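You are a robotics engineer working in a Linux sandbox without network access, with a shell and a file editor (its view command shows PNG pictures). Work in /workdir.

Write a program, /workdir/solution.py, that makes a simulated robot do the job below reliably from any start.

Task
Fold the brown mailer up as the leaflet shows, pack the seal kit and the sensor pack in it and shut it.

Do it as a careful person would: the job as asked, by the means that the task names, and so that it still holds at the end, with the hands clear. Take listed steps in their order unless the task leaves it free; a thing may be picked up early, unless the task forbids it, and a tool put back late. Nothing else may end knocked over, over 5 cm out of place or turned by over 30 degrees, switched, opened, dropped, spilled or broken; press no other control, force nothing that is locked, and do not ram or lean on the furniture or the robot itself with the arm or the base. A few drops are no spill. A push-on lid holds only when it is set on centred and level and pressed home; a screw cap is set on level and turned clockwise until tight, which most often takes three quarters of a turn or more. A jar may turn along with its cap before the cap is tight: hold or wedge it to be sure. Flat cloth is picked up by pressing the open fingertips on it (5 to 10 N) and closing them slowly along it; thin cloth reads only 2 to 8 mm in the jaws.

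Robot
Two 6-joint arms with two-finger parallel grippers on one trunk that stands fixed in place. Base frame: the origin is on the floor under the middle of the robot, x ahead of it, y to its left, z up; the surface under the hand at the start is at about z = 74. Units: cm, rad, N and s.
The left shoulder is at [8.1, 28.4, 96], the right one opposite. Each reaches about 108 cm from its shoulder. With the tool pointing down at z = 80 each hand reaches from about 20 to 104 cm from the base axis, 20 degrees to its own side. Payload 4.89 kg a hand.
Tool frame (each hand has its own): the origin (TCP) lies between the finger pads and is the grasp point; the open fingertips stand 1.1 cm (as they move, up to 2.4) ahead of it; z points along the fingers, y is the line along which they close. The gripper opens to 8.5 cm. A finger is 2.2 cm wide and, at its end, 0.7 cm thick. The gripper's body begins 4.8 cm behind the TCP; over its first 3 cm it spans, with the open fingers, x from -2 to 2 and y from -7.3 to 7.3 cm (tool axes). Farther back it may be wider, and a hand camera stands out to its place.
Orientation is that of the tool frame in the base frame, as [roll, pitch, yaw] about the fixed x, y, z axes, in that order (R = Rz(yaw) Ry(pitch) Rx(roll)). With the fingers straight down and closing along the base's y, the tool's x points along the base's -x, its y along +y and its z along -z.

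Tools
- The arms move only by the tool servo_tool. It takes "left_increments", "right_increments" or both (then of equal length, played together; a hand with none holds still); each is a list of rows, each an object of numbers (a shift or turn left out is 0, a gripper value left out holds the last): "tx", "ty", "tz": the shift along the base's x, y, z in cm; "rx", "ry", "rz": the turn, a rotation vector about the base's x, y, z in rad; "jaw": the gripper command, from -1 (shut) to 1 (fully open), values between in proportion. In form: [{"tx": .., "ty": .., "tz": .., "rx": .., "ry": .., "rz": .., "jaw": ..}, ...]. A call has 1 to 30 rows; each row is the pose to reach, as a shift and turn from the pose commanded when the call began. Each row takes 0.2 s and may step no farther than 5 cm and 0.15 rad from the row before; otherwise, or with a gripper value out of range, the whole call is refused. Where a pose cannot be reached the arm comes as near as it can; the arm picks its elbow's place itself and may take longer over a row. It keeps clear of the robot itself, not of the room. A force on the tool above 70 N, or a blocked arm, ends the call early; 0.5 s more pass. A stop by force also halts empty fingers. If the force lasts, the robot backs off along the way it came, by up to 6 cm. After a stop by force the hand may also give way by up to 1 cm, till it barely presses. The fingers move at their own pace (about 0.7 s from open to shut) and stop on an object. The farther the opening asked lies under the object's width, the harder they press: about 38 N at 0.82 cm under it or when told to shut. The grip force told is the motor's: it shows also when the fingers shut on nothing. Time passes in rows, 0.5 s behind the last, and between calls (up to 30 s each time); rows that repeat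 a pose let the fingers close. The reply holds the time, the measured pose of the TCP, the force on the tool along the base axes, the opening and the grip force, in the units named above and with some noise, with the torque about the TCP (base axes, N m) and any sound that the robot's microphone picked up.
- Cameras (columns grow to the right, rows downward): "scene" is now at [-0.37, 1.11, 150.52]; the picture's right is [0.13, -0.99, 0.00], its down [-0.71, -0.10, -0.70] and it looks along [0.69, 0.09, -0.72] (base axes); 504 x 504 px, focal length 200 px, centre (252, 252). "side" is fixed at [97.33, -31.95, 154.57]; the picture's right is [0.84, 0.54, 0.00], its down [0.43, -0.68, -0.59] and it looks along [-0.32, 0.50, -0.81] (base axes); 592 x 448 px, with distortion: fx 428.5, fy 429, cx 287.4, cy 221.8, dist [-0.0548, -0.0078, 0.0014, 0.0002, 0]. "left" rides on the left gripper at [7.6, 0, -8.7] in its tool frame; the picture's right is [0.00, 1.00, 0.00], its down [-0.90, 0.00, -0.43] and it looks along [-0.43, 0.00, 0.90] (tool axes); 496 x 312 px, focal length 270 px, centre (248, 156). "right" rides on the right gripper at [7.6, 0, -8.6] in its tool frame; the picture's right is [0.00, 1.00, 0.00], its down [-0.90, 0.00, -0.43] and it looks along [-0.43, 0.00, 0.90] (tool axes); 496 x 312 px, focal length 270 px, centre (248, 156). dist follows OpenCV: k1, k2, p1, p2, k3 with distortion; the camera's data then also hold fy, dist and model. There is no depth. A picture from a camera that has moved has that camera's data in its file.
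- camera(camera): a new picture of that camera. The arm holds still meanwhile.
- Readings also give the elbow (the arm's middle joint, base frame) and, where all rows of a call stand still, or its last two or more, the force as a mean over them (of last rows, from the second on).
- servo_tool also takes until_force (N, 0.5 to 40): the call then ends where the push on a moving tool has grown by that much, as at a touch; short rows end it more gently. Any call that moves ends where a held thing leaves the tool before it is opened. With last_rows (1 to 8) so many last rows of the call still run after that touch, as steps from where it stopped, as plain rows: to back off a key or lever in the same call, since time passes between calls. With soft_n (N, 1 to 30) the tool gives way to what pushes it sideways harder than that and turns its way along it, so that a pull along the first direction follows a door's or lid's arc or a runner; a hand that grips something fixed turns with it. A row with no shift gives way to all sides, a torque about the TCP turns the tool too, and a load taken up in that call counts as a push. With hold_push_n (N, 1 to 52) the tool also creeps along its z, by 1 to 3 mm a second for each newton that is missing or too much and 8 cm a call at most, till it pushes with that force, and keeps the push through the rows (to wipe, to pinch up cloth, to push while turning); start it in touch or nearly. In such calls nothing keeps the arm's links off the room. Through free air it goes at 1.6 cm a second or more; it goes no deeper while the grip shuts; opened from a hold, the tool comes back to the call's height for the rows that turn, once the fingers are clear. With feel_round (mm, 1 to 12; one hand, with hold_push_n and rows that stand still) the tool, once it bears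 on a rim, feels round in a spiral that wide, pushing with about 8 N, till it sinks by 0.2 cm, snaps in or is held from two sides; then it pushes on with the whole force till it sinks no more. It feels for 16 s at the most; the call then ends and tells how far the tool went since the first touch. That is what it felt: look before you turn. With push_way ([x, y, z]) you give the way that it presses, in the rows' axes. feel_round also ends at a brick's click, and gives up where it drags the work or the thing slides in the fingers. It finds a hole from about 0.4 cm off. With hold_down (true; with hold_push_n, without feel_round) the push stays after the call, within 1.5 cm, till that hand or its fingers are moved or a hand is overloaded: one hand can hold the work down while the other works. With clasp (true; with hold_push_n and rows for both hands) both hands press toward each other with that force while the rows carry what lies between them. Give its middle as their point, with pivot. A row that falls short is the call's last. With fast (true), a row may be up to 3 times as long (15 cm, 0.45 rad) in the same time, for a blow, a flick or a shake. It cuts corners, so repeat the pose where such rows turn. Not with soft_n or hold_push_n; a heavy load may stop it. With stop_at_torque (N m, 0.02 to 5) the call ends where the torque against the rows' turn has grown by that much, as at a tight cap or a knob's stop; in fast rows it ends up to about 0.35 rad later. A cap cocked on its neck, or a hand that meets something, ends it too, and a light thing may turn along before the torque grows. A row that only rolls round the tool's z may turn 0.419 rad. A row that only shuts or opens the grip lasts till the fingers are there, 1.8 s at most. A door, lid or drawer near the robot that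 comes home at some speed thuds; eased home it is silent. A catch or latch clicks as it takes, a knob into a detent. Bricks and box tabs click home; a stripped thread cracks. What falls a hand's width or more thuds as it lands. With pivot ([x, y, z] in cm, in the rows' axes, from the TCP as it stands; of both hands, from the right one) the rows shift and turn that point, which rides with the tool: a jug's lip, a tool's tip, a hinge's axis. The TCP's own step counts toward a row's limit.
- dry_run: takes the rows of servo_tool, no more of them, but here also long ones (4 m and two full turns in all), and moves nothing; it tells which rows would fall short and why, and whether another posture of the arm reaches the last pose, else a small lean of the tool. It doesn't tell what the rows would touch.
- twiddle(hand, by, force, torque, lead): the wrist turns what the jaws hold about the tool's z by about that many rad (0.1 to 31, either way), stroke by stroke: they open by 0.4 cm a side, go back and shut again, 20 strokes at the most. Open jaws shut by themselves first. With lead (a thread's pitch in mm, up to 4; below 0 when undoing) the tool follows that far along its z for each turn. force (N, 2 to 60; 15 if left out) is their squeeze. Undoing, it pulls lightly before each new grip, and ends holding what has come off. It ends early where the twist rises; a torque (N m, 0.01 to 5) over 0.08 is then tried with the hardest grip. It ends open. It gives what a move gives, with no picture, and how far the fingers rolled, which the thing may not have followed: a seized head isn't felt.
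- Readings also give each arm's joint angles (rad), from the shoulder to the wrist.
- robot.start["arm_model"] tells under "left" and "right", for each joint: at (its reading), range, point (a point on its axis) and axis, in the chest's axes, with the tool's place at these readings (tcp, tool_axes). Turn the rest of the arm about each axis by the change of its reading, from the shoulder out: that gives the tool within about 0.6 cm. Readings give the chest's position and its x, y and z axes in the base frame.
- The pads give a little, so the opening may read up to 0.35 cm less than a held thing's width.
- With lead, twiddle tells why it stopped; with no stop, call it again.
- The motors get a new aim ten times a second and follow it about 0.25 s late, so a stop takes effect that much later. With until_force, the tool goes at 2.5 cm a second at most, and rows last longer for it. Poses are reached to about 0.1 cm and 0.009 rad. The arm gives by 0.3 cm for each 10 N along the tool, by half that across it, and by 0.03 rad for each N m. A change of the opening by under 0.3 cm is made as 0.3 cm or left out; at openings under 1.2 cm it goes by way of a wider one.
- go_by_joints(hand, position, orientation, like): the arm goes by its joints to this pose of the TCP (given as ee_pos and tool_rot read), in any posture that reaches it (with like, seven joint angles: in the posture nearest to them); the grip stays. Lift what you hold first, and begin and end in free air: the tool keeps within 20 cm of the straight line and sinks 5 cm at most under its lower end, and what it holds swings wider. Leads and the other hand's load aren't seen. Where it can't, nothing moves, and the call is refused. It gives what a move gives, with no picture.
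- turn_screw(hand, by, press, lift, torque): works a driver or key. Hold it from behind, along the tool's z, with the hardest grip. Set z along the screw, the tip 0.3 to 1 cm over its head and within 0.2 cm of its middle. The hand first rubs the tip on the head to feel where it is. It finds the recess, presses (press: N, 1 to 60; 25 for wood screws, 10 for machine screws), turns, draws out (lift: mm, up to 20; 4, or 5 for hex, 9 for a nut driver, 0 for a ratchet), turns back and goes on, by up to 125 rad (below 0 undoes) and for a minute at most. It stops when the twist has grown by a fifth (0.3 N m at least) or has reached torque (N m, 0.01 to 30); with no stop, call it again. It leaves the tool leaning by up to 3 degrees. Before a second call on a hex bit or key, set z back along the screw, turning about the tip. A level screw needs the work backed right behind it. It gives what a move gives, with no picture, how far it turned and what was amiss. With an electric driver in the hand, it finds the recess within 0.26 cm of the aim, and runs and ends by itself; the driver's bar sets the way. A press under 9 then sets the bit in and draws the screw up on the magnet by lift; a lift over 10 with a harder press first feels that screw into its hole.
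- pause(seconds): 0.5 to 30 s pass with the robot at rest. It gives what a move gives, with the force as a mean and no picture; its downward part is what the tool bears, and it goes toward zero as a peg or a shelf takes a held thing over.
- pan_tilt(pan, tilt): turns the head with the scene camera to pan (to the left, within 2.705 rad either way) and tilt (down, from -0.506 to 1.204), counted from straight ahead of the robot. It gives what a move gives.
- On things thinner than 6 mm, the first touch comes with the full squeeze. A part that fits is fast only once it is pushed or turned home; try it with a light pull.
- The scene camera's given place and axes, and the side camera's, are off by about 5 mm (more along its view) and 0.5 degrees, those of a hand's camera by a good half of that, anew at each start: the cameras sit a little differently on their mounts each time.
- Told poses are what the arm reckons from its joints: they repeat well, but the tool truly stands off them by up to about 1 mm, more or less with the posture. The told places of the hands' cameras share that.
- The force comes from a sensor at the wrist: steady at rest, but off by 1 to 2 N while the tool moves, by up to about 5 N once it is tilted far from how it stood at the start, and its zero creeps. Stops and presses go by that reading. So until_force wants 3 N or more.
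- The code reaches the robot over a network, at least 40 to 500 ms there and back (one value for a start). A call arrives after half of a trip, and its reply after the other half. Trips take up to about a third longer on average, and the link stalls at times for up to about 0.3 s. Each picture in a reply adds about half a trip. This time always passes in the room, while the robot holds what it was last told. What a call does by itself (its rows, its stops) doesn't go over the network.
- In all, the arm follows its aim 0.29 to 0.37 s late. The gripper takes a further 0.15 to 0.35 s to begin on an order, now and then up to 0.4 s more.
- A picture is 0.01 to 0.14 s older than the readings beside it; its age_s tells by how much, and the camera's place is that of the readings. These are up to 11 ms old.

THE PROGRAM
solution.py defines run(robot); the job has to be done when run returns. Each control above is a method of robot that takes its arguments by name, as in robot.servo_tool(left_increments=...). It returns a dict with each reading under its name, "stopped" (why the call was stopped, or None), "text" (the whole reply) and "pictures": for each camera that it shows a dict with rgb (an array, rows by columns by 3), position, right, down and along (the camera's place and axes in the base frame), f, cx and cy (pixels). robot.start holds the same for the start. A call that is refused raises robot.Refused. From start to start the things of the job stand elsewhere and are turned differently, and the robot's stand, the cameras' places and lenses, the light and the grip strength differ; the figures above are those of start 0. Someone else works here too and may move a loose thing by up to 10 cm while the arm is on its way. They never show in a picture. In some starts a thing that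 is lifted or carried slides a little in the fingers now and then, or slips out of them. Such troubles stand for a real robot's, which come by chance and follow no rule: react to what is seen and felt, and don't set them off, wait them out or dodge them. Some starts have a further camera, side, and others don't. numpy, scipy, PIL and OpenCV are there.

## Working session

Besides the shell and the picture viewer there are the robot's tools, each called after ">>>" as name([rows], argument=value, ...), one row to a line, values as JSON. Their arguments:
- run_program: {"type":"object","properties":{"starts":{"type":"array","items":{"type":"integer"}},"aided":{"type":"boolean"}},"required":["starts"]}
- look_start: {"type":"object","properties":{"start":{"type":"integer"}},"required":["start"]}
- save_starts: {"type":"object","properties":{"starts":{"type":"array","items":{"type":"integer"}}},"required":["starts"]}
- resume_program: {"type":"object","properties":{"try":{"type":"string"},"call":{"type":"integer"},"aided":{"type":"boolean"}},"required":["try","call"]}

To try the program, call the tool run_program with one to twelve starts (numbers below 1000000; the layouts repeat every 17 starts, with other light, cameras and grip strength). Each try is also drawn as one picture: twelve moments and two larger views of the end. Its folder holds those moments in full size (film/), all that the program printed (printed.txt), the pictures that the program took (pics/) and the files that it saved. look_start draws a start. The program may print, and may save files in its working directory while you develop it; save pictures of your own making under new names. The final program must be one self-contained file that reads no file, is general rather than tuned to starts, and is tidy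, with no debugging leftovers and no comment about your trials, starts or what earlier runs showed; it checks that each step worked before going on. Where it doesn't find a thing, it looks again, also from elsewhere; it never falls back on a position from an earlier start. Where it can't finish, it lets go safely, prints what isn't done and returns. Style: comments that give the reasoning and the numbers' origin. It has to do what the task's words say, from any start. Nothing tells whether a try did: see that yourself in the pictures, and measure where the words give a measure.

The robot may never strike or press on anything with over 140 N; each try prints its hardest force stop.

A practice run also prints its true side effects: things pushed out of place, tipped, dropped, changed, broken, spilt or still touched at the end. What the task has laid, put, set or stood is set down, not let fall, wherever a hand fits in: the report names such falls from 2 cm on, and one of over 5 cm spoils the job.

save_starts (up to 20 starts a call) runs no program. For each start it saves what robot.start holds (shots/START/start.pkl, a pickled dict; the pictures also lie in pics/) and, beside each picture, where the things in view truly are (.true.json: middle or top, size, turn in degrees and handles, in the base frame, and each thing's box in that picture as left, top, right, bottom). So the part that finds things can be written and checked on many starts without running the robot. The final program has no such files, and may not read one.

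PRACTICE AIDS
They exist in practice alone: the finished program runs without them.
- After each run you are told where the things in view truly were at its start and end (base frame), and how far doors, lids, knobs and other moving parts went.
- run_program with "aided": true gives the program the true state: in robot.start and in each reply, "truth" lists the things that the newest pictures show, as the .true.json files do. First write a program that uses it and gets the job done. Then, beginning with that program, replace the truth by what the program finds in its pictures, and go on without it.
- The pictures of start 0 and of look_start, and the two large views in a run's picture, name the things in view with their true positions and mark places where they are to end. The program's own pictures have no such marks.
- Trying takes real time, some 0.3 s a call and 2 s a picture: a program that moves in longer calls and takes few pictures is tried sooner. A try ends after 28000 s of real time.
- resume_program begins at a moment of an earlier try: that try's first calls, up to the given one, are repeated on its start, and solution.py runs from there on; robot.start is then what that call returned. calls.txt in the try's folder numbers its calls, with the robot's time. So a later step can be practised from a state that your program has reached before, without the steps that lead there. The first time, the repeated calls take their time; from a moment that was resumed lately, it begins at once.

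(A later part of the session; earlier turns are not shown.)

```bash
cd /workdir && cat src/e_fold.py
```

```text
# ---------------------------------------------------------------- folding

class Folder:
    """The hands' work on the card. Places are in the mailer's frame, as it was last seen.

    A crease let go at once springs back to half its deepest fold; held there for 15 to 20 s, it
    keeps about two thirds less 9 degrees. So a right angle takes a fold to about 150 and a wait.
    """

    def __init__(self, arms, eyes):
        self.arms, self.eyes = arms, eyes
        self.pinning = None                         # the hand that holds the card down
        self.tabs = dict.fromkeys(SIDES, 0)         # how many tabs of each side have clicked home

    @property
    def box(self):
        return self.eyes.box

    def move_by(self, hand, shift, step=1.5):
        self.arms.move(hand, self.arms.shifted(hand, self.box.R @ shift), step=step)

    # Holding and moving the mailer

    def set_on(self, hand, p, R, gap, at=(0.0, 0.0), height=HIGH):
        """Sets the fingertips lightly on the card at p, and checks that it still lies as it did."""
        low = abs(R[2, 0]) * (PAD_HALF - abs(at[0])) + abs(R[2, 1]) * (gap / 2 + PAD_THICK)
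        self.arms.approach(hand, self.box.pose(p + (low + 1.0) * Z, R, gap, at), 7.0, height)
        self.arms.land(hand, 2.0, 4.0, 0.15)
        self.eyes.confirm(OTHER[hand])

    def pin(self, hand, force):
        self.pinning = hand
        self.arms.press(hand, force, keep=True)

    def unpin(self):
        self.arms.release(self.pinning, self.box.R @ (-0.3 * Y))    # away from the upright lid
        self.pinning = None

    def pin_base(self, hand):
        """The wrist leans away from the other hand. 40 N make the top's friction twice that hand's push."""
        self.set_on(hand, vec(0, 1.0, CARD), tool(Y, Y, 30), 6.0)
        self.pin(hand, 40)

    def pin_near_side(self, hand):
        """Here the hand is clear of the lid, which swings over the base with the back wall."""
        self.set_on(hand, vec(-14.9, -1.0, CARD), tool(-X, -X, 35), 5.0)
        self.pin(hand, 40)

    def pin_inside(self, hand):
        """Shut fingers, a little forward: their knuckles (5.9 cm each way) then just clear the lid."""
        out = SIDES[hand] * X
        self.set_on(hand, 3.0 * out + vec(0, -1.1, CARD), tool(out, out, 21), 0.0, height=TABLE + 12)
        self.pin(hand, 35)

    def pin_rim(self, hand):
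        """A rolled side takes the press once the tray is full; the wrist leans clear of the wing."""
        out = SIDES[hand] * X
        self.set_on(hand, (HALF_X + CARD / 2) * out + vec(0, -0.8, TOP), tool(out, out, 27), 4.0, (-0.45, 0), TABLE + 14)
        self.pin(hand, 30)

    def drag(self, goal):
        """Slides the flat blank toward `goal` under two fingertips that press on its middle."""
        arms, box, middle = self.arms, self.box, vec(0, 3.5, CARD)
        hand = "left" if box.world(middle)[1] > 0 else "right"
        # The card follows three quarters of the hand's turn. The wrist's range is spent evenly.
        turn = float(np.clip(1.3 * wrap(goal.yaw - box.yaw), -170, 170))
        self.set_on(hand, middle, box.R.T @ tool(-heading(-turn / 2)), 8.3, height=TABLE + 14)
        arms.press(hand, 10)
        p, R, gap = arms.aim[hand]
        p = p + goal.world(middle) - box.world(middle)
        # Two fingertips cannot twist the card on the spot: its friction on the top acts at twice
        # their radius. While it slides, that friction hardly resists a slow turn, so it is
        # turned while it goes round small circles.
        loops = int(np.ceil(abs(turn) / 22)) if abs(turn) > 1 else 0
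        circles = [(p + 2.5 * (heading(360 * loops * f) - X), rot(Z, turn * f) @ R, gap)
                   for f in np.arange(1, 12 * loops + 1) / max(12 * loops, 1)]
        arms.move(hand, (p, R, gap), *circles, step=1.5, hold_push_n=10, push_way=[0, 0, -1])
        arms.release(hand)

    def carry(self, goal):
        """Slides the box to `goal`, held by its raised front wall beside the notch."""
        arms, box, hand = self.arms, self.box, "left"

        def grip(frame, gap, lift=0.0):
            return frame.pose(vec(-3.0, -HALF_Y, 2.9 + lift), tool(-X, -X, 28), gap)
        self.eyes.withdraw("right")
        arms.approach(hand, grip(box, 3.0), 6.0)
        arms.stay(hand, 6, gap=0.0)
        if not arms.squeezes(hand):
            raise Failed("the front wall is not in the jaws")
        turn = wrap(goal.yaw - box.yaw)
        frames = [Frame(*(box.origin + f * (goal.origin - box.origin))[:2], box.yaw + f * turn)
                  for f in np.linspace(0, 1, int(abs(turn) // 6) + 2)]
        arms.move(hand, *[grip(frame, 0.0, 0.2) for frame in frames], grip(goal, 0.0), step=1.5)
        self.eyes.box = goal
        arms.stay(hand, 5, gap=3.0)
        arms.move(hand, drawn_back(arms.aim[hand], 7.0), step=1.5)

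    # Raising flat panels

    def get_under(self, hand, edge, out, push):
        """Gets both fingertips, 4.3 cm apart, under the free edge of a flat panel.

        No finger is thin enough to slip under the card. So the first presses against the edge with
        `push` and lifts it by friction, while the second stays low and goes in under it.
        """
        arms, box, gap, lift = self.arms, self.box, 4.3, 1.0
        along, span = np.cross(Z, out), gap + 2 * PAD_THICK
        first, second = (-PAD_HALF, -span / 2), (-PAD_HALF, span / 2)     # the fingertips' leading corners
        roll = np.degrees(np.arcsin((lift - 0.2) / span))
        skew = np.degrees(np.arctan(0.35 / span))     # keeps the idle finger 3.5 mm off the edge

        def pose(corner, ahead, z, lean, skew, roll):
            R = rot(Z, skew) @ rot(along, lean) @ rot(out, roll) @ tool(out)
            return box.pose(edge - corner[1] * along - ahead * out + z * Z, R, gap, corner)
        arms.approach(hand, pose(first, -0.8, 0.6, 0, skew, 0), 3.0)
        arms.land(hand, 1.2, 3.0, 0.1)
        z = box.local(arms.tip(hand, first))[2]       # the top's height as this arm reckons it
        arms.move(hand, *[pose(first, -0.6, z, 0, skew, 0)] * 3)
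        free, ahead = arms.force(hand), 0.0
        for _ in range(8):
            arms.move(hand, *[pose(first, ahead, z, 0, skew, 0)] * 4, step=0.15)
            missing = push - (arms.force(hand) - free) @ (box.R @ out)
            if missing < 1.5:
                break
            ahead += min(missing / 25, 0.2)           # arm and pad give by about 1 cm to 25 N
        ahead += 0.1
        arms.move(hand, pose(first, ahead, z + lift, 0, skew, roll), step=0.12, turn=0.04)
        arms.move(hand, pose(first, ahead, z + lift, 0, 0, roll), pose(second, ahead, z + 0.1, 0, -skew, roll), turn=0.03)
        # Leaning back turns the fingers into a ramp; they rise so that their heels miss the top.
        arms.move(hand, *[pose(second, ahead + more, z + 0.15 + 2 * PAD_HALF * np.sin(np.radians(lean)), lean, k * skew, r * roll)
                          for more, lean, k, r in ((0.3, 15, -1, 0.5), (0.7, 30, -0.5, 0), (1.1, 42, 0, 0))], turn=0.06)

    def sweep(self, hand, hinge, out, radius, degs, leans, step):
        """Moves the fingers' leading corners with the outer face of a panel through these angles.
        `leans` is the table (panel's angles, wrist's leans) that keeps the gripper off the card."""
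        poses = []
        for deg in degs:
            up = rot(np.cross(out, Z), deg) @ out
            face = hinge + CARD / 2 * (Z + np.cross(np.cross(Z, out), up)) + radius * up
            poses.append(self.box.pose(face, tool(out, out, np.interp(deg, *leans)), 4.3, (-PAD_HALF, 0)))
        self.arms.move(hand, *poses, step=step)

    def raise_front(self, hand):
        sweep = partial(self.sweep, hand, -HALF_Y * Y, -Y, 4.4, leans=([50, 140], [42, 25]))
        self.get_under(hand, -(HALF_Y + WALL) * Y, -Y, 10)      # a short panel takes a firm push
        sweep(range(25, 131, 7), step=0.6)
        sweep((137, 143, 149), step=0.2)                        # slowly: the ears meet the flat sides
        self.arms.wait(20)
        sweep(range(140, 59, -10), step=0.8)

    def raise_back(self, hand):
        """The back wall is first raised by the flap, the only free edge, then folded close to its crease."""
        sweep = partial(self.sweep, hand, HALF_Y * Y, Y, leans=([60, 130], [47, 15]))
        reach = WALL + LID + FLAP
        self.get_under(hand, (HALF_Y + reach) * Y, Y, 6)
        sweep(reach - 1.8, range(10, 126, 5), step=1.8)
        self.arms.wait(5)
        sweep(reach - 1.8, range(115, 39, -5), step=2.0)
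        sweep(12, [25], step=1.5)                               # the wall now stands at about 65
        sweep(4.4, range(40, 131, 5), step=1.0)
        sweep(4.3, (137, 143, 149), step=0.2)
        self.arms.wait(20)
        sweep(4.3, range(140, 74, -10), step=0.8)
        self.move_by(hand, 8 * Y, 4.0)

    def raise_side(self, hand):
        """Stands a whole side up against the ears; it springs back to about 50 degrees."""
        out, reach = SIDES[hand] * X, OUTER + RIM + INNER
        sweep = partial(self.sweep, hand, HALF_X * out, out, reach - 1.8, leans=([0], [42]))
        self.get_under(hand, (HALF_X + reach + 0.3) * out, out, 5)     # by the tabs, which stand out 3 mm
        sweep(range(15, 101, 5), step=0.8)
        self.arms.wait(5)
        sweep(range(90, 34, -8), step=1.2)
        self.move_by(hand, 4 * out, 4.0)

    # Ears and wings: shut fingers push them round their upright creases

    def swing(self, hand, pose, degs, height):
        """Folds through `degs`, waits, and comes back. pose(deg, off) is `off` cm off the panel."""
        self.arms.approach(hand, pose(degs[0] - 5, 0.6), 6.0, height)
        self.arms.move(hand, *[pose(deg, 0.0) for deg in degs], step=0.8)
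        self.arms.wait(15)
        self.arms.move(hand, *[pose(deg, 0.3) for deg in range(degs[-1] - 15, 64, -10)], step=0.8)

    def beside(self, tip, normal, R, off):
        """The pose with the shut fingers' flank on a panel's face, their tip beside the point `tip`."""
        return self.box.pose(tip + (bulk(R, -normal, 2.7) + CARD / 2 + off) * normal, R)

    def ear_pose(self, s, e, deg, off):
        """For side s, and e = -1 in front or 1 at the back. There the wrist leans out from under the wing."""
        turn = rot(Z, -s * e * deg)
        R = tool(-Y, s * X, np.interp(deg, [60, 100, 150], [55 if e > 0 else 25, 20, 12]))
        R = rot(Z, s * e * np.interp(deg, [90, 150], [0, 20])) @ R
        if e > 0:
            R = rot(X, np.interp(deg, [30, 80, 150], [0, 14, 18])) @ R
        return self.beside(vec(s * EAR_X, e * HALF_Y, 2.4) + turn @ (3.15 * s * X), turn @ (e * Y), R, off)

    def fold_ears(self, hand):
        s = SIDES[hand]
        for e in (-1, 1):
            self.swing(hand, partial(self.ear_pose, s, e), [*range(-10, 130, 10), *range(130, 161, 5)], TABLE + 12)
            self.move_by(hand, vec(4 * s, -0.5 * e, 5))

    def fold_last_ears(self, hand):
        """Folding the ears opens the front and back by some 7 degrees. The rolled sides have to pass
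        between them and over the ears, so both are pushed upright again, the back by its wing."""
        self.fold_ears(hand)
        arms, box, s = self.arms, self.box, SIDES[hand]
        R = tool(-Y, s * X, 25)
        before, upright = (box.pose(vec(6 * s, -HALF_Y - off, 4.4), R) for off in (3.0, 1.15))
        arms.travel(hand, before, TABLE + 12)
        arms.move(hand, upright, step=0.4)
        arms.wait(3)
        arms.move(hand, before, step=0.6)

        def behind(x, off):
            return box.pose(vec(s * x, HALF_Y + off, 11.5), tool(-Y, s * X, 60))
        arms.travel(hand, behind(16, 5.0), TABLE + 13)
        arms.move(hand, behind(9.5, 5.0), step=1.5)
        arms.move(hand, behind(9.5, 0.3), step=0.6)
        arms.wait(3)
        arms.move(hand, behind(9.5, 3.5), step=0.6)
        arms.move(hand, behind(17, 3.5), step=1.5)

    def wing_pose(self, s, deg, off):
        """The wrist turns from pointing at the wing to leaning forward, off the lid."""
        turn = rot(Z, -s * deg)
        R = tool(-Y, s * X, np.interp(deg, [45, 90, 155], [55, 42, 18]))
        R = rot(X, np.interp(deg, [60, 155], [0, 26])) @ rot(Z, s * np.interp(deg, [90, 155], [0, 10])) @ R
        return self.beside(vec(s * WING_X, HALF_Y, 9.2) + turn @ (3.2 * s * X), turn @ Y, R, off)

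    def fold_wing(self, hand):
        """A wing is left a little past square, so that it enters the tray inside the rolled side."""
        s = SIDES[hand]
        self.swing(hand, partial(self.wing_pose, s), [*range(-5, 135, 10), *range(135, 166, 5)], TABLE + 16)
        self.move_by(hand, vec(4 * s, 0, 2))

    # Rolling a side in

    def roll_side(self, hand):
        """The inner finger folds the raised side over the ears and down into the tray, the jaws
        squeeze it round them, and a press on the rim sets its two tabs in the base's slots."""
        arms, box, s = self.arms, self.box, SIDES[hand]

        def pose(x, z, gap, lean):
            """The inner finger's pad at x, its tip at height z, the wrist leaning outward."""
            R = tool(-Y, s * X, lean)
            return box.pose(vec(s * x, -0.5, z), R, gap, (0, -np.sign(R[0, 1]) * s * gap / 2))

        def astride(z, lean=0):
            return box.pose(vec(s * (HALF_X - RIM / 2), -0.5, z), tool(-Y, s * X, lean))
        if sum(self.eyes.folds.get(f"{hand} {panel}", 0) for panel in ("rim", "inner")) < 25:
            # The fingertip goes round the rim at 3 cm: nearer to a crease it would catch in it.
            arms.travel(hand, pose(20, 6.5, 5.5, 20), TABLE + 16)
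            arms.move(hand, pose(16, 7.0, 5.5, 20), pose(10.5, 8.2, 5.5, 15), step=0.8)
            arms.move(hand, *[pose(8.9 + 3.2 * np.cos(a), 5.7 + 3.0 * np.sin(a), 5.5, 10)
                              for a in np.radians(range(90, 181, 15))], step=0.6)
            arms.move(hand, pose(5.6, 4.9, 5.0, 8), step=0.3)
        else:
            # Creased before, it is too limp to draw the outer wall along: the outer finger pushes that.
            arms.travel(hand, pose(18, 7.5, 5.5, 35), TABLE + 16)
            arms.move(hand, pose(11.5, 7.5, 5.5, 35), pose(5.0, 6.7, 5.5, 35), pose(5.2, 4.9, 4.6, 15), step=0.4)
        arms.wait(8)
        arms.move(hand, pose(5.2, 3.2, 4.0, 0), step=0.3)
        # The tabs scrape the base, which lifts the inner wall. The pad would lock it by friction,
        # so the inner finger rises with it while the outer one stays against the outer wall.
        clicks = arms.clicks
        for gap, z, lean in ((3.4, 2.2, 0), (2.9, 1.75, 0), (2.5, 1.6, 0), (2.1, 1.75, 2), (1.7, 1.9, 4), (1.3, 2.05, 4)):
            arms.move(hand, *[pose(HALF_X + 0.3 - gap, z, gap, lean)] * 3, step=0.2)
        for _ in range(4):
            arms.move(hand, *[astride(2.0)] * 5)
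            closed = arms.gap(hand) < RIM + CARD + 0.1      # the thickness of a rolled side
            if closed:
                break
            arms.move(hand, *[astride(2.2, 6)] * 5)         # rocking eases a jam
        arms.stay(hand, 5, gap=3.0)
        self.move_by(hand, 8 * Z, 1.0)
        if not closed:
            raise Failed("the inner wall has jammed")
        arms.stay(hand, 5, gap=0.0)
        arms.move(hand, astride(TOP + 1.2), step=1.0)
        arms.land(hand, 2.0, 4.0, 0.15)
        for force in (15, 30, 45):                          # push fits take up to 45 N
            arms.press(hand, force)
            if self.tabs[hand] + arms.clicks - clicks >= 2:
                break
        self.tabs[hand] += arms.clicks - clicks
        seated = abs(box.local(arms.tip(hand))[2] - TOP) < 0.2
        arms.release(hand)
        if self.tabs[hand] < 2 and not seated:
            raise Failed("the tabs have not gone home")

    # The lid

    @staticmethod
    def lid_line(lid, flap):
        """The flap's crease, and the ways along the lid and along the flap, at these angles."""
        up, on = rot(X, lid) @ Z, rot(X, lid + flap) @ Z
        return vec(0, HALF_Y, WALL + CARD / 2) + LID * up, up, on

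    def crease_flap(self, hand):
        """The flap is gripped and turned, for a push would bend the lid's crease instead. The lid
        gives way backward meanwhile. Let go, the flap stays at about 45 degrees."""
        arms, out = self.arms, SIDES[hand] * X

        def grip(lid, flap, gap=0.0):
            crease, _, on = self.lid_line(lid, flap)
            return self.box.pose(crease + out + 1.6 * on, rot(X, min(lid + flap, 90)) @ tool(out), gap)
        folds = self.eyes.folds
        lid, flap = folds.get("lid", 0) + folds["back"] - 90, folds.get("flap", 0)
        arms.approach(hand, grip(lid, flap, 7.0), 5.0)
        arms.stay(hand, 6, gap=0.0)
        if not arms.squeezes(hand):
            raise Failed("the flap is not in the jaws")
        arms.move(hand, *[grip(lid + f * (-18 - lid), flap + f * (100 - flap)) for f in np.linspace(0, 1, 21)])
        arms.wait(2)
        arms.move(hand, *[grip(-0.18 * deg, deg) for deg in range(95, 49, -5)])
        arms.stay(hand, 5, gap=4.0)
        arms.move(hand, drawn_back(arms.aim[hand], 6.0), step=1.5)

    def shut_lid(self, hand):
        """One fingertip bends the flap past square and leads it in behind the front wall; the other
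        then closes the lid, which the friction of flap and wings keeps shut."""
        arms, box, gap = self.arms, self.box, 4.0
        upright = tool(SIDES[hand] * X)
        front, rear = ((0, k * np.sign(upright[1, 1]) * gap / 2) for k in (-1, 1))      # the fingertips
        lid, flap = self.eyes.folds["lid"], self.eyes.folds["flap"]
        if lid > 15 and lid + flap < 120:       # it has sprung open again, and is first drawn upright
            self.crease_flap(hand)

        def tuck(lid, flap, off=0.0):
            """The front fingertip on the flap and, once that is bent enough, the rear one on the lid."""
            crease, up, on = self.lid_line(lid, flap)
            tip = crease + 3.2 * on + (CARD / 2 + off) * np.cross(on, X)
            depth = CARD / 2 - (tip - crease) @ np.cross(up, X)
            lean = max(lid - np.degrees(np.arccos(min(depth / gap, 1.0))), -5.0)
            return box.pose(tip, rot(X, lean) @ upright, gap, front)
        arms.travel(hand, tuck(-8, 42, 1.5))
        # The flap's end reaches the front wall's height at a lid angle of 60; at 113 it is 1 cm inside.
        path = np.array([(-8, 45), (8, 70), (22, 95), (34, 111), (50, 113), (60, 113), (67, 111)])
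        arms.move(hand, *[tuck(*(a + f * (b - a))) for a, b in zip(path, path[1:]) for f in np.linspace(0, 1, 6)], step=0.6)
        # The wrist straightens, which lifts the front finger off the flap before it meets the wall.
        p, R, _ = arms.aim[hand]
        behind = np.linalg.norm(box.local(p + R @ vec(*rear, tip_ahead(gap))) - self.lid_line(67, 0)[0])
        lean = np.degrees(np.arccos(-R[2, 2]))
        for lid, share in ((69, 0.9), (72, 0.7), (75, 0.45), (79, 0.2), (83, 0.0), (86, 0.0)):
            crease, up, _ = self.lid_line(lid, 0)
            tip = crease - behind * up + CARD / 2 * np.cross(up, X)
            arms.move(hand, box.pose(tip, rot(X, share * lean) @ upright, gap, rear), step=0.3)
        arms.move(hand, arms.shifted(hand, -1.1 * Z), step=0.1, until_force=12)
        arms.wait(20)       # the lid's crease loses much of its spring meanwhile
        self.move_by(hand, 5 * Z, 0.5)
```

```bash
cd /workdir && cat src/f_pack.py src/g_job.py; cat src/dev.py; cat perturb.py; head -30 gauge.py
```

```text
# ---------------------------------------------------------------- packing

class Packer:
    """Moves the two items: first out of the folding's way, later into the tray."""

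    TIP_LIFT = 0.45     # the fingertips stay this far over an item's underside, clear of flat card
    SQUEEZE = 0.5       # under an item's width: about 15 N, firm and gentle enough for a light carton
    LOW = 1.8           # carried this high, an item clears the top after a slide and cannot fall far

    def __init__(self, arms, eyes):
        self.arms, self.eyes = arms, eyes
        self.places = {}    # sights of the items that lie on the top
        self.inside = {}    # corners, in the mailer's frame, of those that lie well in the tray
        self.held = None    # (hand, name)

    def grip(self, name, middle, yaw, floor, slack=-SQUEEZE):
        """The pose with the fingers across an item whose underside is `floor` above the top."""
        width, way = ITEMS[name]["size"][1], heading(yaw)
        way *= -1 if way[0] > 0 else 1      # the camera is on the robot's side
        R = tool(way, way, 8)               # the lean keeps the gripper's body off the upright lid
        return vec(*middle[:2], TABLE + floor + self.TIP_LIFT) - tip_ahead(width) * R[:, 2], R, min(width + slack, 8.5)

    def holds(self, hand, name):
        return self.arms.squeezes(hand) and abs(self.arms.gap(hand) - ITEMS[name]["size"][1]) < 0.45

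    def pick(self, name):
        """Grips an item; returns the hand and the item's sight. It is looked at last from right
        above, for it may have been moved."""
        arms, eyes = self.arms, self.eyes
        last = self.places.pop(name, None) or eyes.survey(name)[name]
        hand = "left" if last.middle[1] > 0 else "right"
        for _ in range(4):
            arms.travel(hand, self.grip(name, last.middle, last.yaw, 9.0, 9.0))
            sight = find_item(eyes.picture(hand), name, TABLE + ITEM_HEIGHT)
            if not sight:
                break
            if sight.whole and np.linalg.norm(sight.middle - last.middle) < 4.0:
                grip = partial(self.grip, name, sight.middle, sight.yaw)
                arms.move(hand, *arms.route(hand, grip(2.0, 2.6), TABLE + 7), step=2.5)
                if arms.move(hand, grip(0.0, 2.6), step=0.5, until_force=8):
                    raise Failed(f"the fingers do not get down beside the {name}")
                self.held = hand, name
                arms.move(hand, *[grip(0.0)] * 5)
                if not self.holds(hand, name):
                    raise Failed(f"the {name} is not in the jaws")
                return hand, sight
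            last = sight
        raise Failed(f"the {name} is not where it was")

    def slide(self):
        """How far the held item has slid in the fingers. Its label's width tells its distance."""
        hand, name = self.held
        middle = self.arms.tip(hand) + (ITEM_HEIGHT - self.TIP_LIFT) * Z
        view = self.eyes.picture(hand)
        sight = find_item(view, name, middle[2])
        if not (self.holds(hand, name) and sight and sight.scale):
            raise Failed(f"the {name} has slipped")
        camera = view.camera()[0]
        return camera + sight.scale * (sight.middle - camera) - middle

    def set_down(self, floor=0.0, slack=2.6):
        """Lowers what is held till it bears, at `floor` at the latest, opens by `slack` and rises."""
        arms, (hand, name) = self.arms, self.held
        if self.holds(hand, name):
            drop = arms.tip(hand)[2] - TABLE - self.TIP_LIFT - floor + 0.2
            arms.move(hand, arms.shifted(hand, -drop * Z), step=0.4, until_force=5)
        arms.stay(hand, 5, gap=ITEMS[name]["size"][1] + slack)
        self.held = None
        arms.move(hand, arms.shifted(hand, 9 * Z), step=1.5)

    def in_the_way(self):
        """The leaning hands pass within 22 cm of the top's edge, and the blank within 26 cm of y = 0."""
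        return [name for name, sight in self.places.items()
                if sight.middle[0] < self.eyes.edge + 25 or abs(sight.middle[1]) < 30]

    def top_is_clear(self):
        self.places = self.eyes.survey(*ITEMS)
        return not self.in_the_way()

    def clear_top(self):
        """Parks each item that is in the way in the far corner on its side."""
        for name in self.in_the_way():
            hand, sight = self.pick(name)
            spots = (vec(min(self.eyes.edge + 28, 92), -SIDES[hand] * y, sight.middle[2]) for y in (41, 32.5, 49))
            spot = next(p for p in spots if all(np.linalg.norm(p - other.middle) > 7.5 for other in self.places.values()))
            self.arms.move(hand, self.grip(name, sight.middle, sight.yaw, self.LOW), self.grip(name, spot, 0, self.LOW), step=2.5)
            self.set_down()
            self.places[name] = Sight(spot, 0, True, None)
            self.eyes.withdraw(hand)

    def put_in(self, name):
        """Lays an item across the tray. The knuckles let its sides come to 4.45 cm from the middle."""
        arms, box = self.arms, self.eyes.box
        hand, sight = self.pick(name)
        side = -np.sign(next(iter(self.inside.values()))[:, 0].mean()) if self.inside else SIDES[hand]
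        x = side * (4.45 - ITEMS[name]["size"][1] / 2 if self.inside else 1.8)

        def over(x, y, floor, slide=0.0):
            return self.grip(name, box.world(vec(x, y, 0)) - slide, box.yaw + 90, floor)
        if abs(box.local(sight.middle)[0]) > HALF_X:
            arms.move(hand, self.grip(name, sight.middle, sight.yaw, self.LOW), over(20 * SIDES[hand], -0.5, self.LOW), step=2.5)
            if np.linalg.norm(self.slide()) > 0.6:      # it is gripped anew rather than lifted so
                raise Failed(f"the {name} has slid in the fingers")
            self.eyes.confirm(OTHER[hand])
        # It crosses the wall with room for a slide downward or toward the lid.
        up = arms.shifted(hand, (TABLE + TOP + 2.0 + self.TIP_LIFT - arms.tip(hand)[2]) * Z)
        arms.move(hand, up, over(x, -0.5, TOP + 2.0), step=2.5)
        arms.move(hand, over(x, 0.4, TOP + 2.0, self.slide()))     # the flap will need room in front
        self.set_down(CARD, 0.5)

    def push_aside(self, name):
        """Pushes the first item, with shut fingers, toward its wall, to make room for the second."""
        arms, box, corners = self.arms, self.eyes.box, self.inside[name]
        s = np.sign(corners[:, 0].mean())
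        hand = "left" if s < 0 else "right"

        def pose(flank, z):
            return box.pose(vec(s * (flank - 1.25), corners[:, 1].mean(), z), tool(-Y, -Y, 8))
        start = (s * corners[:, 0]).min() - 0.8
        arms.approach(hand, pose(start, 0.7), 7.0)
        arms.move(hand, pose(1.6, 0.7), pose(0.6, 0.8), step=0.5)
        arms.move(hand, drawn_back(arms.aim[hand], 9.0), step=2.0)

    def pack(self):
        """Does the next thing that the tray's contents call for."""
        for name in (name for name in ITEMS if name not in self.inside):
            for first, corners in self.inside.items():
                if (np.sign(corners[:, 0].mean()) * corners[:, 0]).min() < 1.0:
                    return self.push_aside(first)
            return self.put_in(name)

    def all_packed(self):
        """Looks into the tray from above. An item counts if it leaves room for the wings and the flap."""
        eyes = self.eyes
        eyes.look()
        self.inside = {}
        for hand in HANDS:
            self.arms.travel_both({hand: eyes.outlook(hand, 150, 0, 33)})
            view = eyes.picture(hand)
            self.arms.travel_both({hand: eyes.outlook(hand)})
            for name, item in ITEMS.items():
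                sight = find_item(view, name, TABLE + CARD + ITEM_HEIGHT)
                if sight and sight.whole:
                    half = item["size"] / 2 * [(1, 1), (1, -1), (-1, -1), (-1, 1)]
                    corners = eyes.box.local(sight.middle + half @ [heading(sight.yaw), heading(sight.yaw + 90)])
                    if np.abs(corners[:, 0]).max() < WING_X - 0.2 and np.abs(corners[:, 1] - 0.35).max() < HALF_Y - 0.15:
                        self.inside[name] = corners
        return len(self.inside) == len(ITEMS)


# ---------------------------------------------------------------- the job

class Job:
    """The steps, each done and checked till it has worked."""

    def __init__(self, robot):
        self.arms = Arms(robot)
        self.eyes = Eyes(self.arms)
        self.folder = Folder(self.arms, self.eyes)
        self.packer = Packer(self.arms, self.eyes)
        self.place = None       # where the mailer has to be for the present step

    def free_hands(self):
        """Sets down what is held and draws both hands back, the one that pins the card last."""
        if self.packer.held:
            self.packer.set_down(slack=1.0)
        for hand in sorted(HANDS, key=lambda hand: hand == self.folder.pinning):
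            self.arms.back_off(hand)
        self.folder.pinning = None

    def repeat(self, act, check, attempts=5):
        """Acts till that has gone smoothly and the check, which looks anew, has passed."""
        for _ in range(attempts):
            smooth = True
            try:
                act()
            except Failed as failure:
                print(f"An attempt failed: {failure}.")
                smooth = False
                self.free_hands()
            if check() and smooth:
                return
        raise Trouble(f"{attempts} attempts did not do it")

    def bring_to_place(self, distance=1.6, deg=7):
        """Within these limits of the place both arms reach all their poses and miss each other."""
        eyes = self.eyes

        def move():
            if eyes.folds.get("front", 0) > 45:
                self.folder.carry(self.place)
            else:
                self.folder.drag(self.place)
                eyes.find_mailer()      # the blank follows the fingers only roughly

        def there():
            eyes.look()
            return eyes.box.near(self.place, distance, deg)
        if not eyes.box.near(self.place, distance, deg):
            self.repeat(move, there, 8)

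    def get_ready(self):
        eyes, packer = self.eyes, self.packer
        eyes.find_mailer()
        if not packer.top_is_clear():
            self.repeat(packer.clear_top, packer.top_is_clear, 8)
        # The head's camera misplaces the top's edge as it does the blank, which the hands see better.
        rough = eyes.box.origin[0]
        eyes.look()
        eyes.edge += float(np.clip(eyes.box.origin[0] - rough, -2.5, 2.5))
        # Front and back point at the two hands, and the near side's pinning place lies on the top.
        self.place = Frame(eyes.edge + 17.5, -4, 0)

        def calibrate():
            self.bring_to_place(1.0, 5)
            eyes.calibrate()

        def calibrated():
            eyes.look()
            return eyes.calibrated
        self.repeat(calibrate, calibrated)

    def turn_box(self):
        """From now on the front faces the robot, and each side a hand."""
        self.place = Frame(np.clip(68, self.eyes.edge + 8.5, self.eyes.edge + 11), -3, -90)
        self.bring_to_place(1.0, 5)

    def fold(self, hand, pin, bend, hinges):
        """`hand` bends while the other pins. `hinges` gives each angle: (as a rule, at least)."""
        eyes = self.eyes

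        def act():
            self.bring_to_place()
            pin(OTHER[hand])
            bend(hand)
            eyes.folds.update({hinge: usual for hinge, (usual, _) in hinges.items()})
            self.folder.unpin()

        def folded():
            eyes.look(*hinges)
            return all(least is None or eyes.folds[hinge] >= least for hinge, (_, least) in hinges.items())
        self.repeat(act, folded)

    def pack(self):
        def act():
            self.bring_to_place()
            self.packer.pack()
        self.repeat(act, self.packer.all_packed, 12)

    def steps(self):
        f = self.folder

        def fold(*how):
            return partial(self.fold, *how)

        def ears(hand, walls):
            return {"front": (walls, 60), "back": (walls, 70), f"{hand} front ear": (90, 70), f"{hand} back ear": (90, 70)}
        steps = [("lay the blank ready", self.get_ready),
                 ("raise the front wall", fold("right", f.pin_base, f.raise_front, {"front": (86, 70)})),
                 ("raise the back wall", fold("left", f.pin_near_side, f.raise_back, {"back": (85, 76)})),
                 ("turn the box", self.turn_box),
                 ("fold the right ears in", fold("right", f.pin_inside, f.fold_ears, ears("right", 79))),
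                 ("fold the left ears in", fold("left", f.pin_inside, f.fold_last_ears, ears("left", 85)))]
        for hand in HANDS:
            rolled = {f"{hand} outer": (90, 80), f"{hand} rim": (85, None), f"{hand} inner": (95, None)}
            steps += [(f"raise the {hand} side", fold(hand, f.pin_inside, f.raise_side, {f"{hand} outer": (50, 30)})),
                      (f"roll the {hand} side in", fold(hand, f.pin_inside, f.roll_side, rolled))]
        steps.append(("pack the seal kit and the sensor pack", self.pack))
        steps += [(f"fold the {hand} wing", fold(hand, f.pin_rim, f.fold_wing, {f"{hand} wing": (95, 85)})) for hand in HANDS]
        return steps + [("crease the flap", fold("right", f.pin_rim, f.crease_flap, {"lid": (0, None), "flap": (44, 28)})),
                        ("shut the lid", fold("right", f.pin_rim, f.shut_lid, {"lid": (91, 85), "flap": (88, 70)})),
                        ("take the hands away", partial(self.eyes.withdraw, *HANDS))]


def run(robot):
    job = Job(robot)
    todo = job.steps()
    try:
        while todo:
            todo[0][1]()
            todo.pop(0)
        print("Done: the mailer is folded, packed and shut.")
    except (Trouble, robot.Refused) as trouble:
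        print(f"Stopped: {trouble}. Not done: {'; '.join(words for words, _ in todo)}.")
        try:
            job.free_hands()
            job.eyes.withdraw(*HANDS)
        except (Trouble, robot.Refused) as trouble:
            print(f"The hands could not be cleared: {trouble}.")

import pickle,builtins,sys
LOGF=[]
say=builtins.print
def print(*a,end='\n'): LOGF.append(' '.join(map(str,a))+end)
np.set_printoptions(suppress=True,linewidth=200)
SHORT={'front wall':'F','back wall':'B','lid':'Lid','tuck flap':'T'}
for a_,b_ in (('left','l'),('right','r')):
    SHORT.update({a_+' front ear':b_+'fe',a_+' back ear':b_+'be',a_+' outer wall':b_+'O',a_+' wall top':b_+'W',a_+' inner wall':b_+'I',a_+' lid wing':b_+'G'})
ORDER=['F','B','Lid','T','lG','rG','lfe','lbe','lO','lW','lI','rfe','rbe','rO','rW','rI']
class Spy:
    def __init__(s,robot): s.r=robot; s.start=robot.start; s.Refused=robot.Refused; s.n=0; s.last=robot.start; s.truth={}; s.fresh=set(); s.note(robot.start)
    def note(s,r):
        if 'truth' in r:
            s.fresh=set()
            for t in r['truth']:
                k=SHORT.get(t['name'][13:],t['name'])
                if k in s.truth and k not in ORDER and 'centre' in t and np.linalg.norm(np.array(t['centre'])-s.truth[k]['centre'])>1.5: print(s.n,'JUMP',k,s.truth[k]['centre'],s.truth[k]['yaw'],'->',t['centre'],t['yaw'],[np.round(r.get(h+'_ee_pos',0),0) for h in HANDS])
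                s.truth[k]=t; s.fresh.add(k)
    def __getattr__(s,name):
        def f(**kw):
            r=getattr(s.r,name)(**kw)
            s.n+=1; s.note(r)
            if 'left_ee_pos' in r: s.last=r
            if r.get('stopped') and 'as much as' not in r['stopped'] and 'held thing' not in r['stopped']: print(s.n,'STOP',r['stopped'][:130])
            for k,v in r.items():
                if 'out of reach' in k: print(s.n,'SHORT',k[:5],v[:110])
                if 'heard' in k: print(s.n,k,v)
            return r
        return f
SPY=None; JOB=None; KEPT=[]
def true_box():
    t=SPY.truth['brown mailer']; m=Frame(t['centre'][0],t['centre'][1],t['yaw'])
    loc={'lO':(-8.8,0),'rO':(8.8,0),'F':(0,-5.25),'B':(0,5.25)}
    num=den=0
    for k,p in loc.items():
        if k in SPY.fresh:
            q=m.local(SPY.truth[k]['pivot'])[:2]; num+=p[0]*q[1]-p[1]*q[0]; den+=p[0]**2+p[1]**2
    if den: m=Frame(*m.origin[:2],m.yaw+np.clip(np.degrees(num/den),-.5,.5))
    return m
def LOG(tag,hand=None):
    s=f'{SPY.n} {tag}'; box=JOB.eyes.box or Frame()
    if hand:
        a=JOB.arms; s+=f" {hand[0]}{box.local(a.tip(hand)).round(2)} F{(np.array(a.reply[hand+'_contact_force'])@box.R).round(1)} g{a.gap(hand):.2f}/{a.reply[hand+'_gripper_force']:.0f}"
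    T=SPY.truth
    if 'brown mailer' in T:
        t=T['brown mailer']
        s+=f" M{box.local(t['centre'])[:2].round(1)} {wrap(t['yaw']-box.yaw):.0f}"
        if t['tilt']: s+=f" tilt{t['tilt']}"
        s+=' '+' '.join(f"{k}{T[k]['now']:.0f}" for k in ORDER if k in T and abs(T[k]['now'])>=1.5)
    print(s)
LONG={v:k.replace(' wall top',' rim').replace(' wall','').replace('lid wing','wing').replace('tuck ','') for k,v in SHORT.items()}
BRIEF={v:k for k,v in LONG.items()}
def STATE():
    e=JOB.eyes; fr=lambda b:b and [round(float(v),2) for v in (*b.origin[:2],b.yaw)]
    return dict(casts={c:round(float(v),4) for c,v in e.casts.items()},mounts={c:m.round(3).tolist() for c,m in e.mounts.items()},folds={k:float(v) for k,v in e.folds.items()},box=fr(e.box),edge=e.edge,place=fr(JOB.place),
      places={n:(s.middle.round(2).tolist(),float(s.yaw)) for n,s in JOB.packer.places.items()},calibrated=e.calibrated)
def SET(job,casts,mounts,folds,box,edge,place,places,calibrated=True):
    e=job.eyes; e.casts=dict(casts); e.folds=dict(folds); e.box=Frame(*box); e.edge=edge; e.calibrated=calibrated; job.place=place and Frame(*place)
    job.packer.places={n:Sight(vec(*m),y,True,None) for n,(m,y) in places.items()}
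    for c,m in mounts.items(): e.mounts[c][:]=m
    for h in HANDS: job.arms.aim[h]=(*job.arms.measured(h),8.5 if job.arms.gap(h)>8.3 else job.arms.gap(h))
def hook(owner,name,after):
    g=globals(); f=g[name] if owner is None else getattr(owner,name)
    def w(*a,**k):
        r=f(*a,**k); after(r,*a,**k); return r
    if owner is None: g[name]=w
    else: setattr(owner,name,w)
def caller():
    f=sys._getframe(2); out=[]
    while f and len(out)<3:
        if f.f_code.co_name not in('w','move','move_both','travel_both','stay','act','repeat'): out.append(f.f_code.co_name)
        f=f.f_back
    return out
def _moved(r,arms,paths,*a,**k):
    c=caller()
    if len(paths)==1 and c[0] not in('settle','confirm','withdraw','calibrate','all_packed'): LOG('. '+'/'.join(c[:2][::-1])+('!' if r else ''),next(iter(paths)))
hook(Arms,'move_both',_moved)
def _picture(view,e,camera):
    a=JOB.arms
    KEPT.append(dict(n=SPY.n,camera=camera,picture=SPY.pic,hands={h:(*a.measured(h),a.gap(h)) for h in HANDS},cast=view.cast,mount=view.mount.copy(),folds=dict(e.folds),by=caller()[0],
        box=e.box and (*e.box.origin[:2],e.box.yaw),truth={k:{f:t.get(f) for f in ('centre','yaw','now','pivot','tilt')} for k,t in SPY.truth.items()},fresh=set(SPY.fresh)))
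hook(Eyes,'picture',_picture)
hook(View,'__init__',lambda r,v,picture,*a:setattr(SPY,'pic',picture))
def SEEN(tag,box,angles,share):
    s=f"{SPY.n} {tag} t{SPY.last['clock']:.0f} {box.origin[:2].round(1)} {box.yaw:.1f} q{share:.2f}"
    if 'brown mailer' in SPY.truth:
        t=true_box(); s+=f" err {t.local(box.origin)[:2].round(2)} {wrap(box.yaw-t.yaw):.1f}"
    print(s,' '.join(f"{BRIEF[k]}{v:.0f}"+(f"/{SPY.truth[BRIEF[k]]['now']:.0f}" if BRIEF[k] in SPY.truth else '') for k,v in angles.items()))
hook(None,'measure',lambda r,v,b,a,hinges,*x:SEEN('SEEN',r[0],{h:r[1][h] for h in hinges},r[2]))
hook(None,'fit',lambda r,*a:caller()[0]!='measure' and SEEN('FIT '+caller()[0],r[0],{},r[1]))
hook(None,'search',lambda r,*a:print(SPY.n,f'search {r[0]:.2f}'))
def _item(s,view,name,height):
    t=SPY.truth.get(name)
    if not s: return print(SPY.n,'ITEM',caller()[0],name,'not seen')
    print(SPY.n,'ITEM',caller()[0],name,s.middle[:2].round(1),round(s.yaw),s.whole,s.scale and round(s.scale,2),t and f"err {(s.middle[:2]-t['centre'][:2]).round(2)} {wrap(2*(s.yaw-t['yaw']))/2:.0f} z{t['centre'][2]}")
hook(None,'find_item',_item)
hook(Packer,'slide',lambda r,*a:print(SPY.n,'SLIDE',r.round(2)))
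hook(Packer,'all_packed',lambda r,p:print(SPY.n,'INSIDE',{n:(c[:,:2].min(0).round(1),c[:,:2].max(0).round(1)) for n,c in p.inside.items()}))
STATES={}
def STEPS(job,first=None,last=None):
    go=first is None
    for words,step in job.steps():
        go=go or first in words
        if not go: continue
        step(); LOG('== '+words); STATES[SPY.n]=STATE()
        if last and last in words: break
def run(robot):
    global SPY,JOB
    SPY=Spy(robot); JOB=Job(SPY)
    try: trial(JOB)
    except Trouble as e: print('TROUBLE',e)
    except Exception:
        import traceback; print(traceback.format_exc()); say(traceback.format_exc()[-400:])
    finally:
        say(''.join(l for l in LOGF if l.startswith('An attempt'))[:400]+''.join(LOGF[-1:])[:150]); open('log.txt','w').write(''.join(LOGF)); pickle.dump(KEPT,open('kept.pkl','wb')); open('states.txt','w').write(repr(STATES))
from kv import *
import sys
from gauge import looks
rng=np.random.default_rng(0); good=[];bad=[];one=[];onebad=[]
for run in sys.argv[1:]:
    for ks in looks(run):
        k=ks[-1]; vs=[mkview(q) for q in ks]; T=tbox(k); folds=dict(k['folds']); ta=tangles(k)
        if 'back' in folds: folds['back']=ta['back']
        if max([abs(ta.get(n,0)-v) for n,v in folds.items()]+[0])>20: continue
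        for _ in range(4):
            b=Frame(*(T.origin+rng.uniform(1,10)*heading(rng.uniform(0,360)))[:2],T.yaw+rng.normal()*10)
            box,sh=fit(vs,b,folds); (good if box.near(T,.6,2) else bad).append(sh)
            box,sh=fit(vs[:1],b,folds)
            if box.near(b,.8,3): onebad.append(sh)
        for v in vs:
            box,sh=fit([v],Frame(*k['box']) if Frame(*k['box']).near(T,1,3) else T,folds); one.append((sh,np.linalg.norm(box.origin-T.origin),abs(wrap(box.yaw-T.yaw))))
print('good',len(good),np.percentile(good,[0,5,50])); print('bad',len(bad),np.sort(bad)[-8:]); print('one',np.percentile(one,[0,5,50,95,100],axis=0)); print('missed',np.sort(onebad))
from kv import *
import time,sys
sim.DIMS=lambda *a:None
W=float(sys.argv[1]); BASE=float(sys.argv[2])
def gauge(views, box, angles, name, lo, hi):
    def state(deg): return {**angles, name: deg}
    moving = np.abs(edges_in_room(box, state(0)) - edges_in_room(box, state(60))).max(axis=1) > 0.8
    def score(deg):
        points, ahead = (edges_in_room(box, state(deg), along)[moving] for along in (0, 0.1))
        total = 0.0
        for view in views:
            pixels = view.project(points)
            way = view.project(ahead) - pixels
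            normal = way[:, ::-1] * (1, -1) / np.maximum(np.linalg.norm(way, axis=1, keepdims=True), 1e-6)
            pair = pixels[:, None] + vec(-1.2, 1.2)[:, None] * normal[:, None]
            step = sum(np.abs(np.diff(sample(image, pair))[:, 0]) for image in (view.loglight, view.warmth))
            total += sample(view.seen, pair).min(axis=1) @ (np.tanh(step / 0.25) - BASE)
            total += W*np.sum(view.cardm * silhouette(view, box, state(deg)))
        return total/moving.sum()
    degs=np.arange(lo,hi+1,2.0)
    return degs,np.array([score(d) for d in degs])
RANGE={'front':(0,120),'back':(0,120),'ear':(-20,130),'outer':(0,95),'wing':(-20,130),'flap':(-10,110),'lid':(-20,100)}
def looks(run):
    K=kept(run); out=[]
    for i,k in enumerate(K):
        if k['camera']=='left' and i+1<len(K) and K[i+1]['camera']=='right' and K[i+1]['n']==k['n']+1 and k['box'] and abs(k['hands']['left'][1][2,2]+np.cos(np.radians(22)))<.02 and abs(k['hands']['right'][1][2,2]+np.cos(np.radians(22)))<.02: out.append((k,K[i+1]))
    return out
if __name__=='__main__':
  res={}
  for run in sys.argv[3:]:
```

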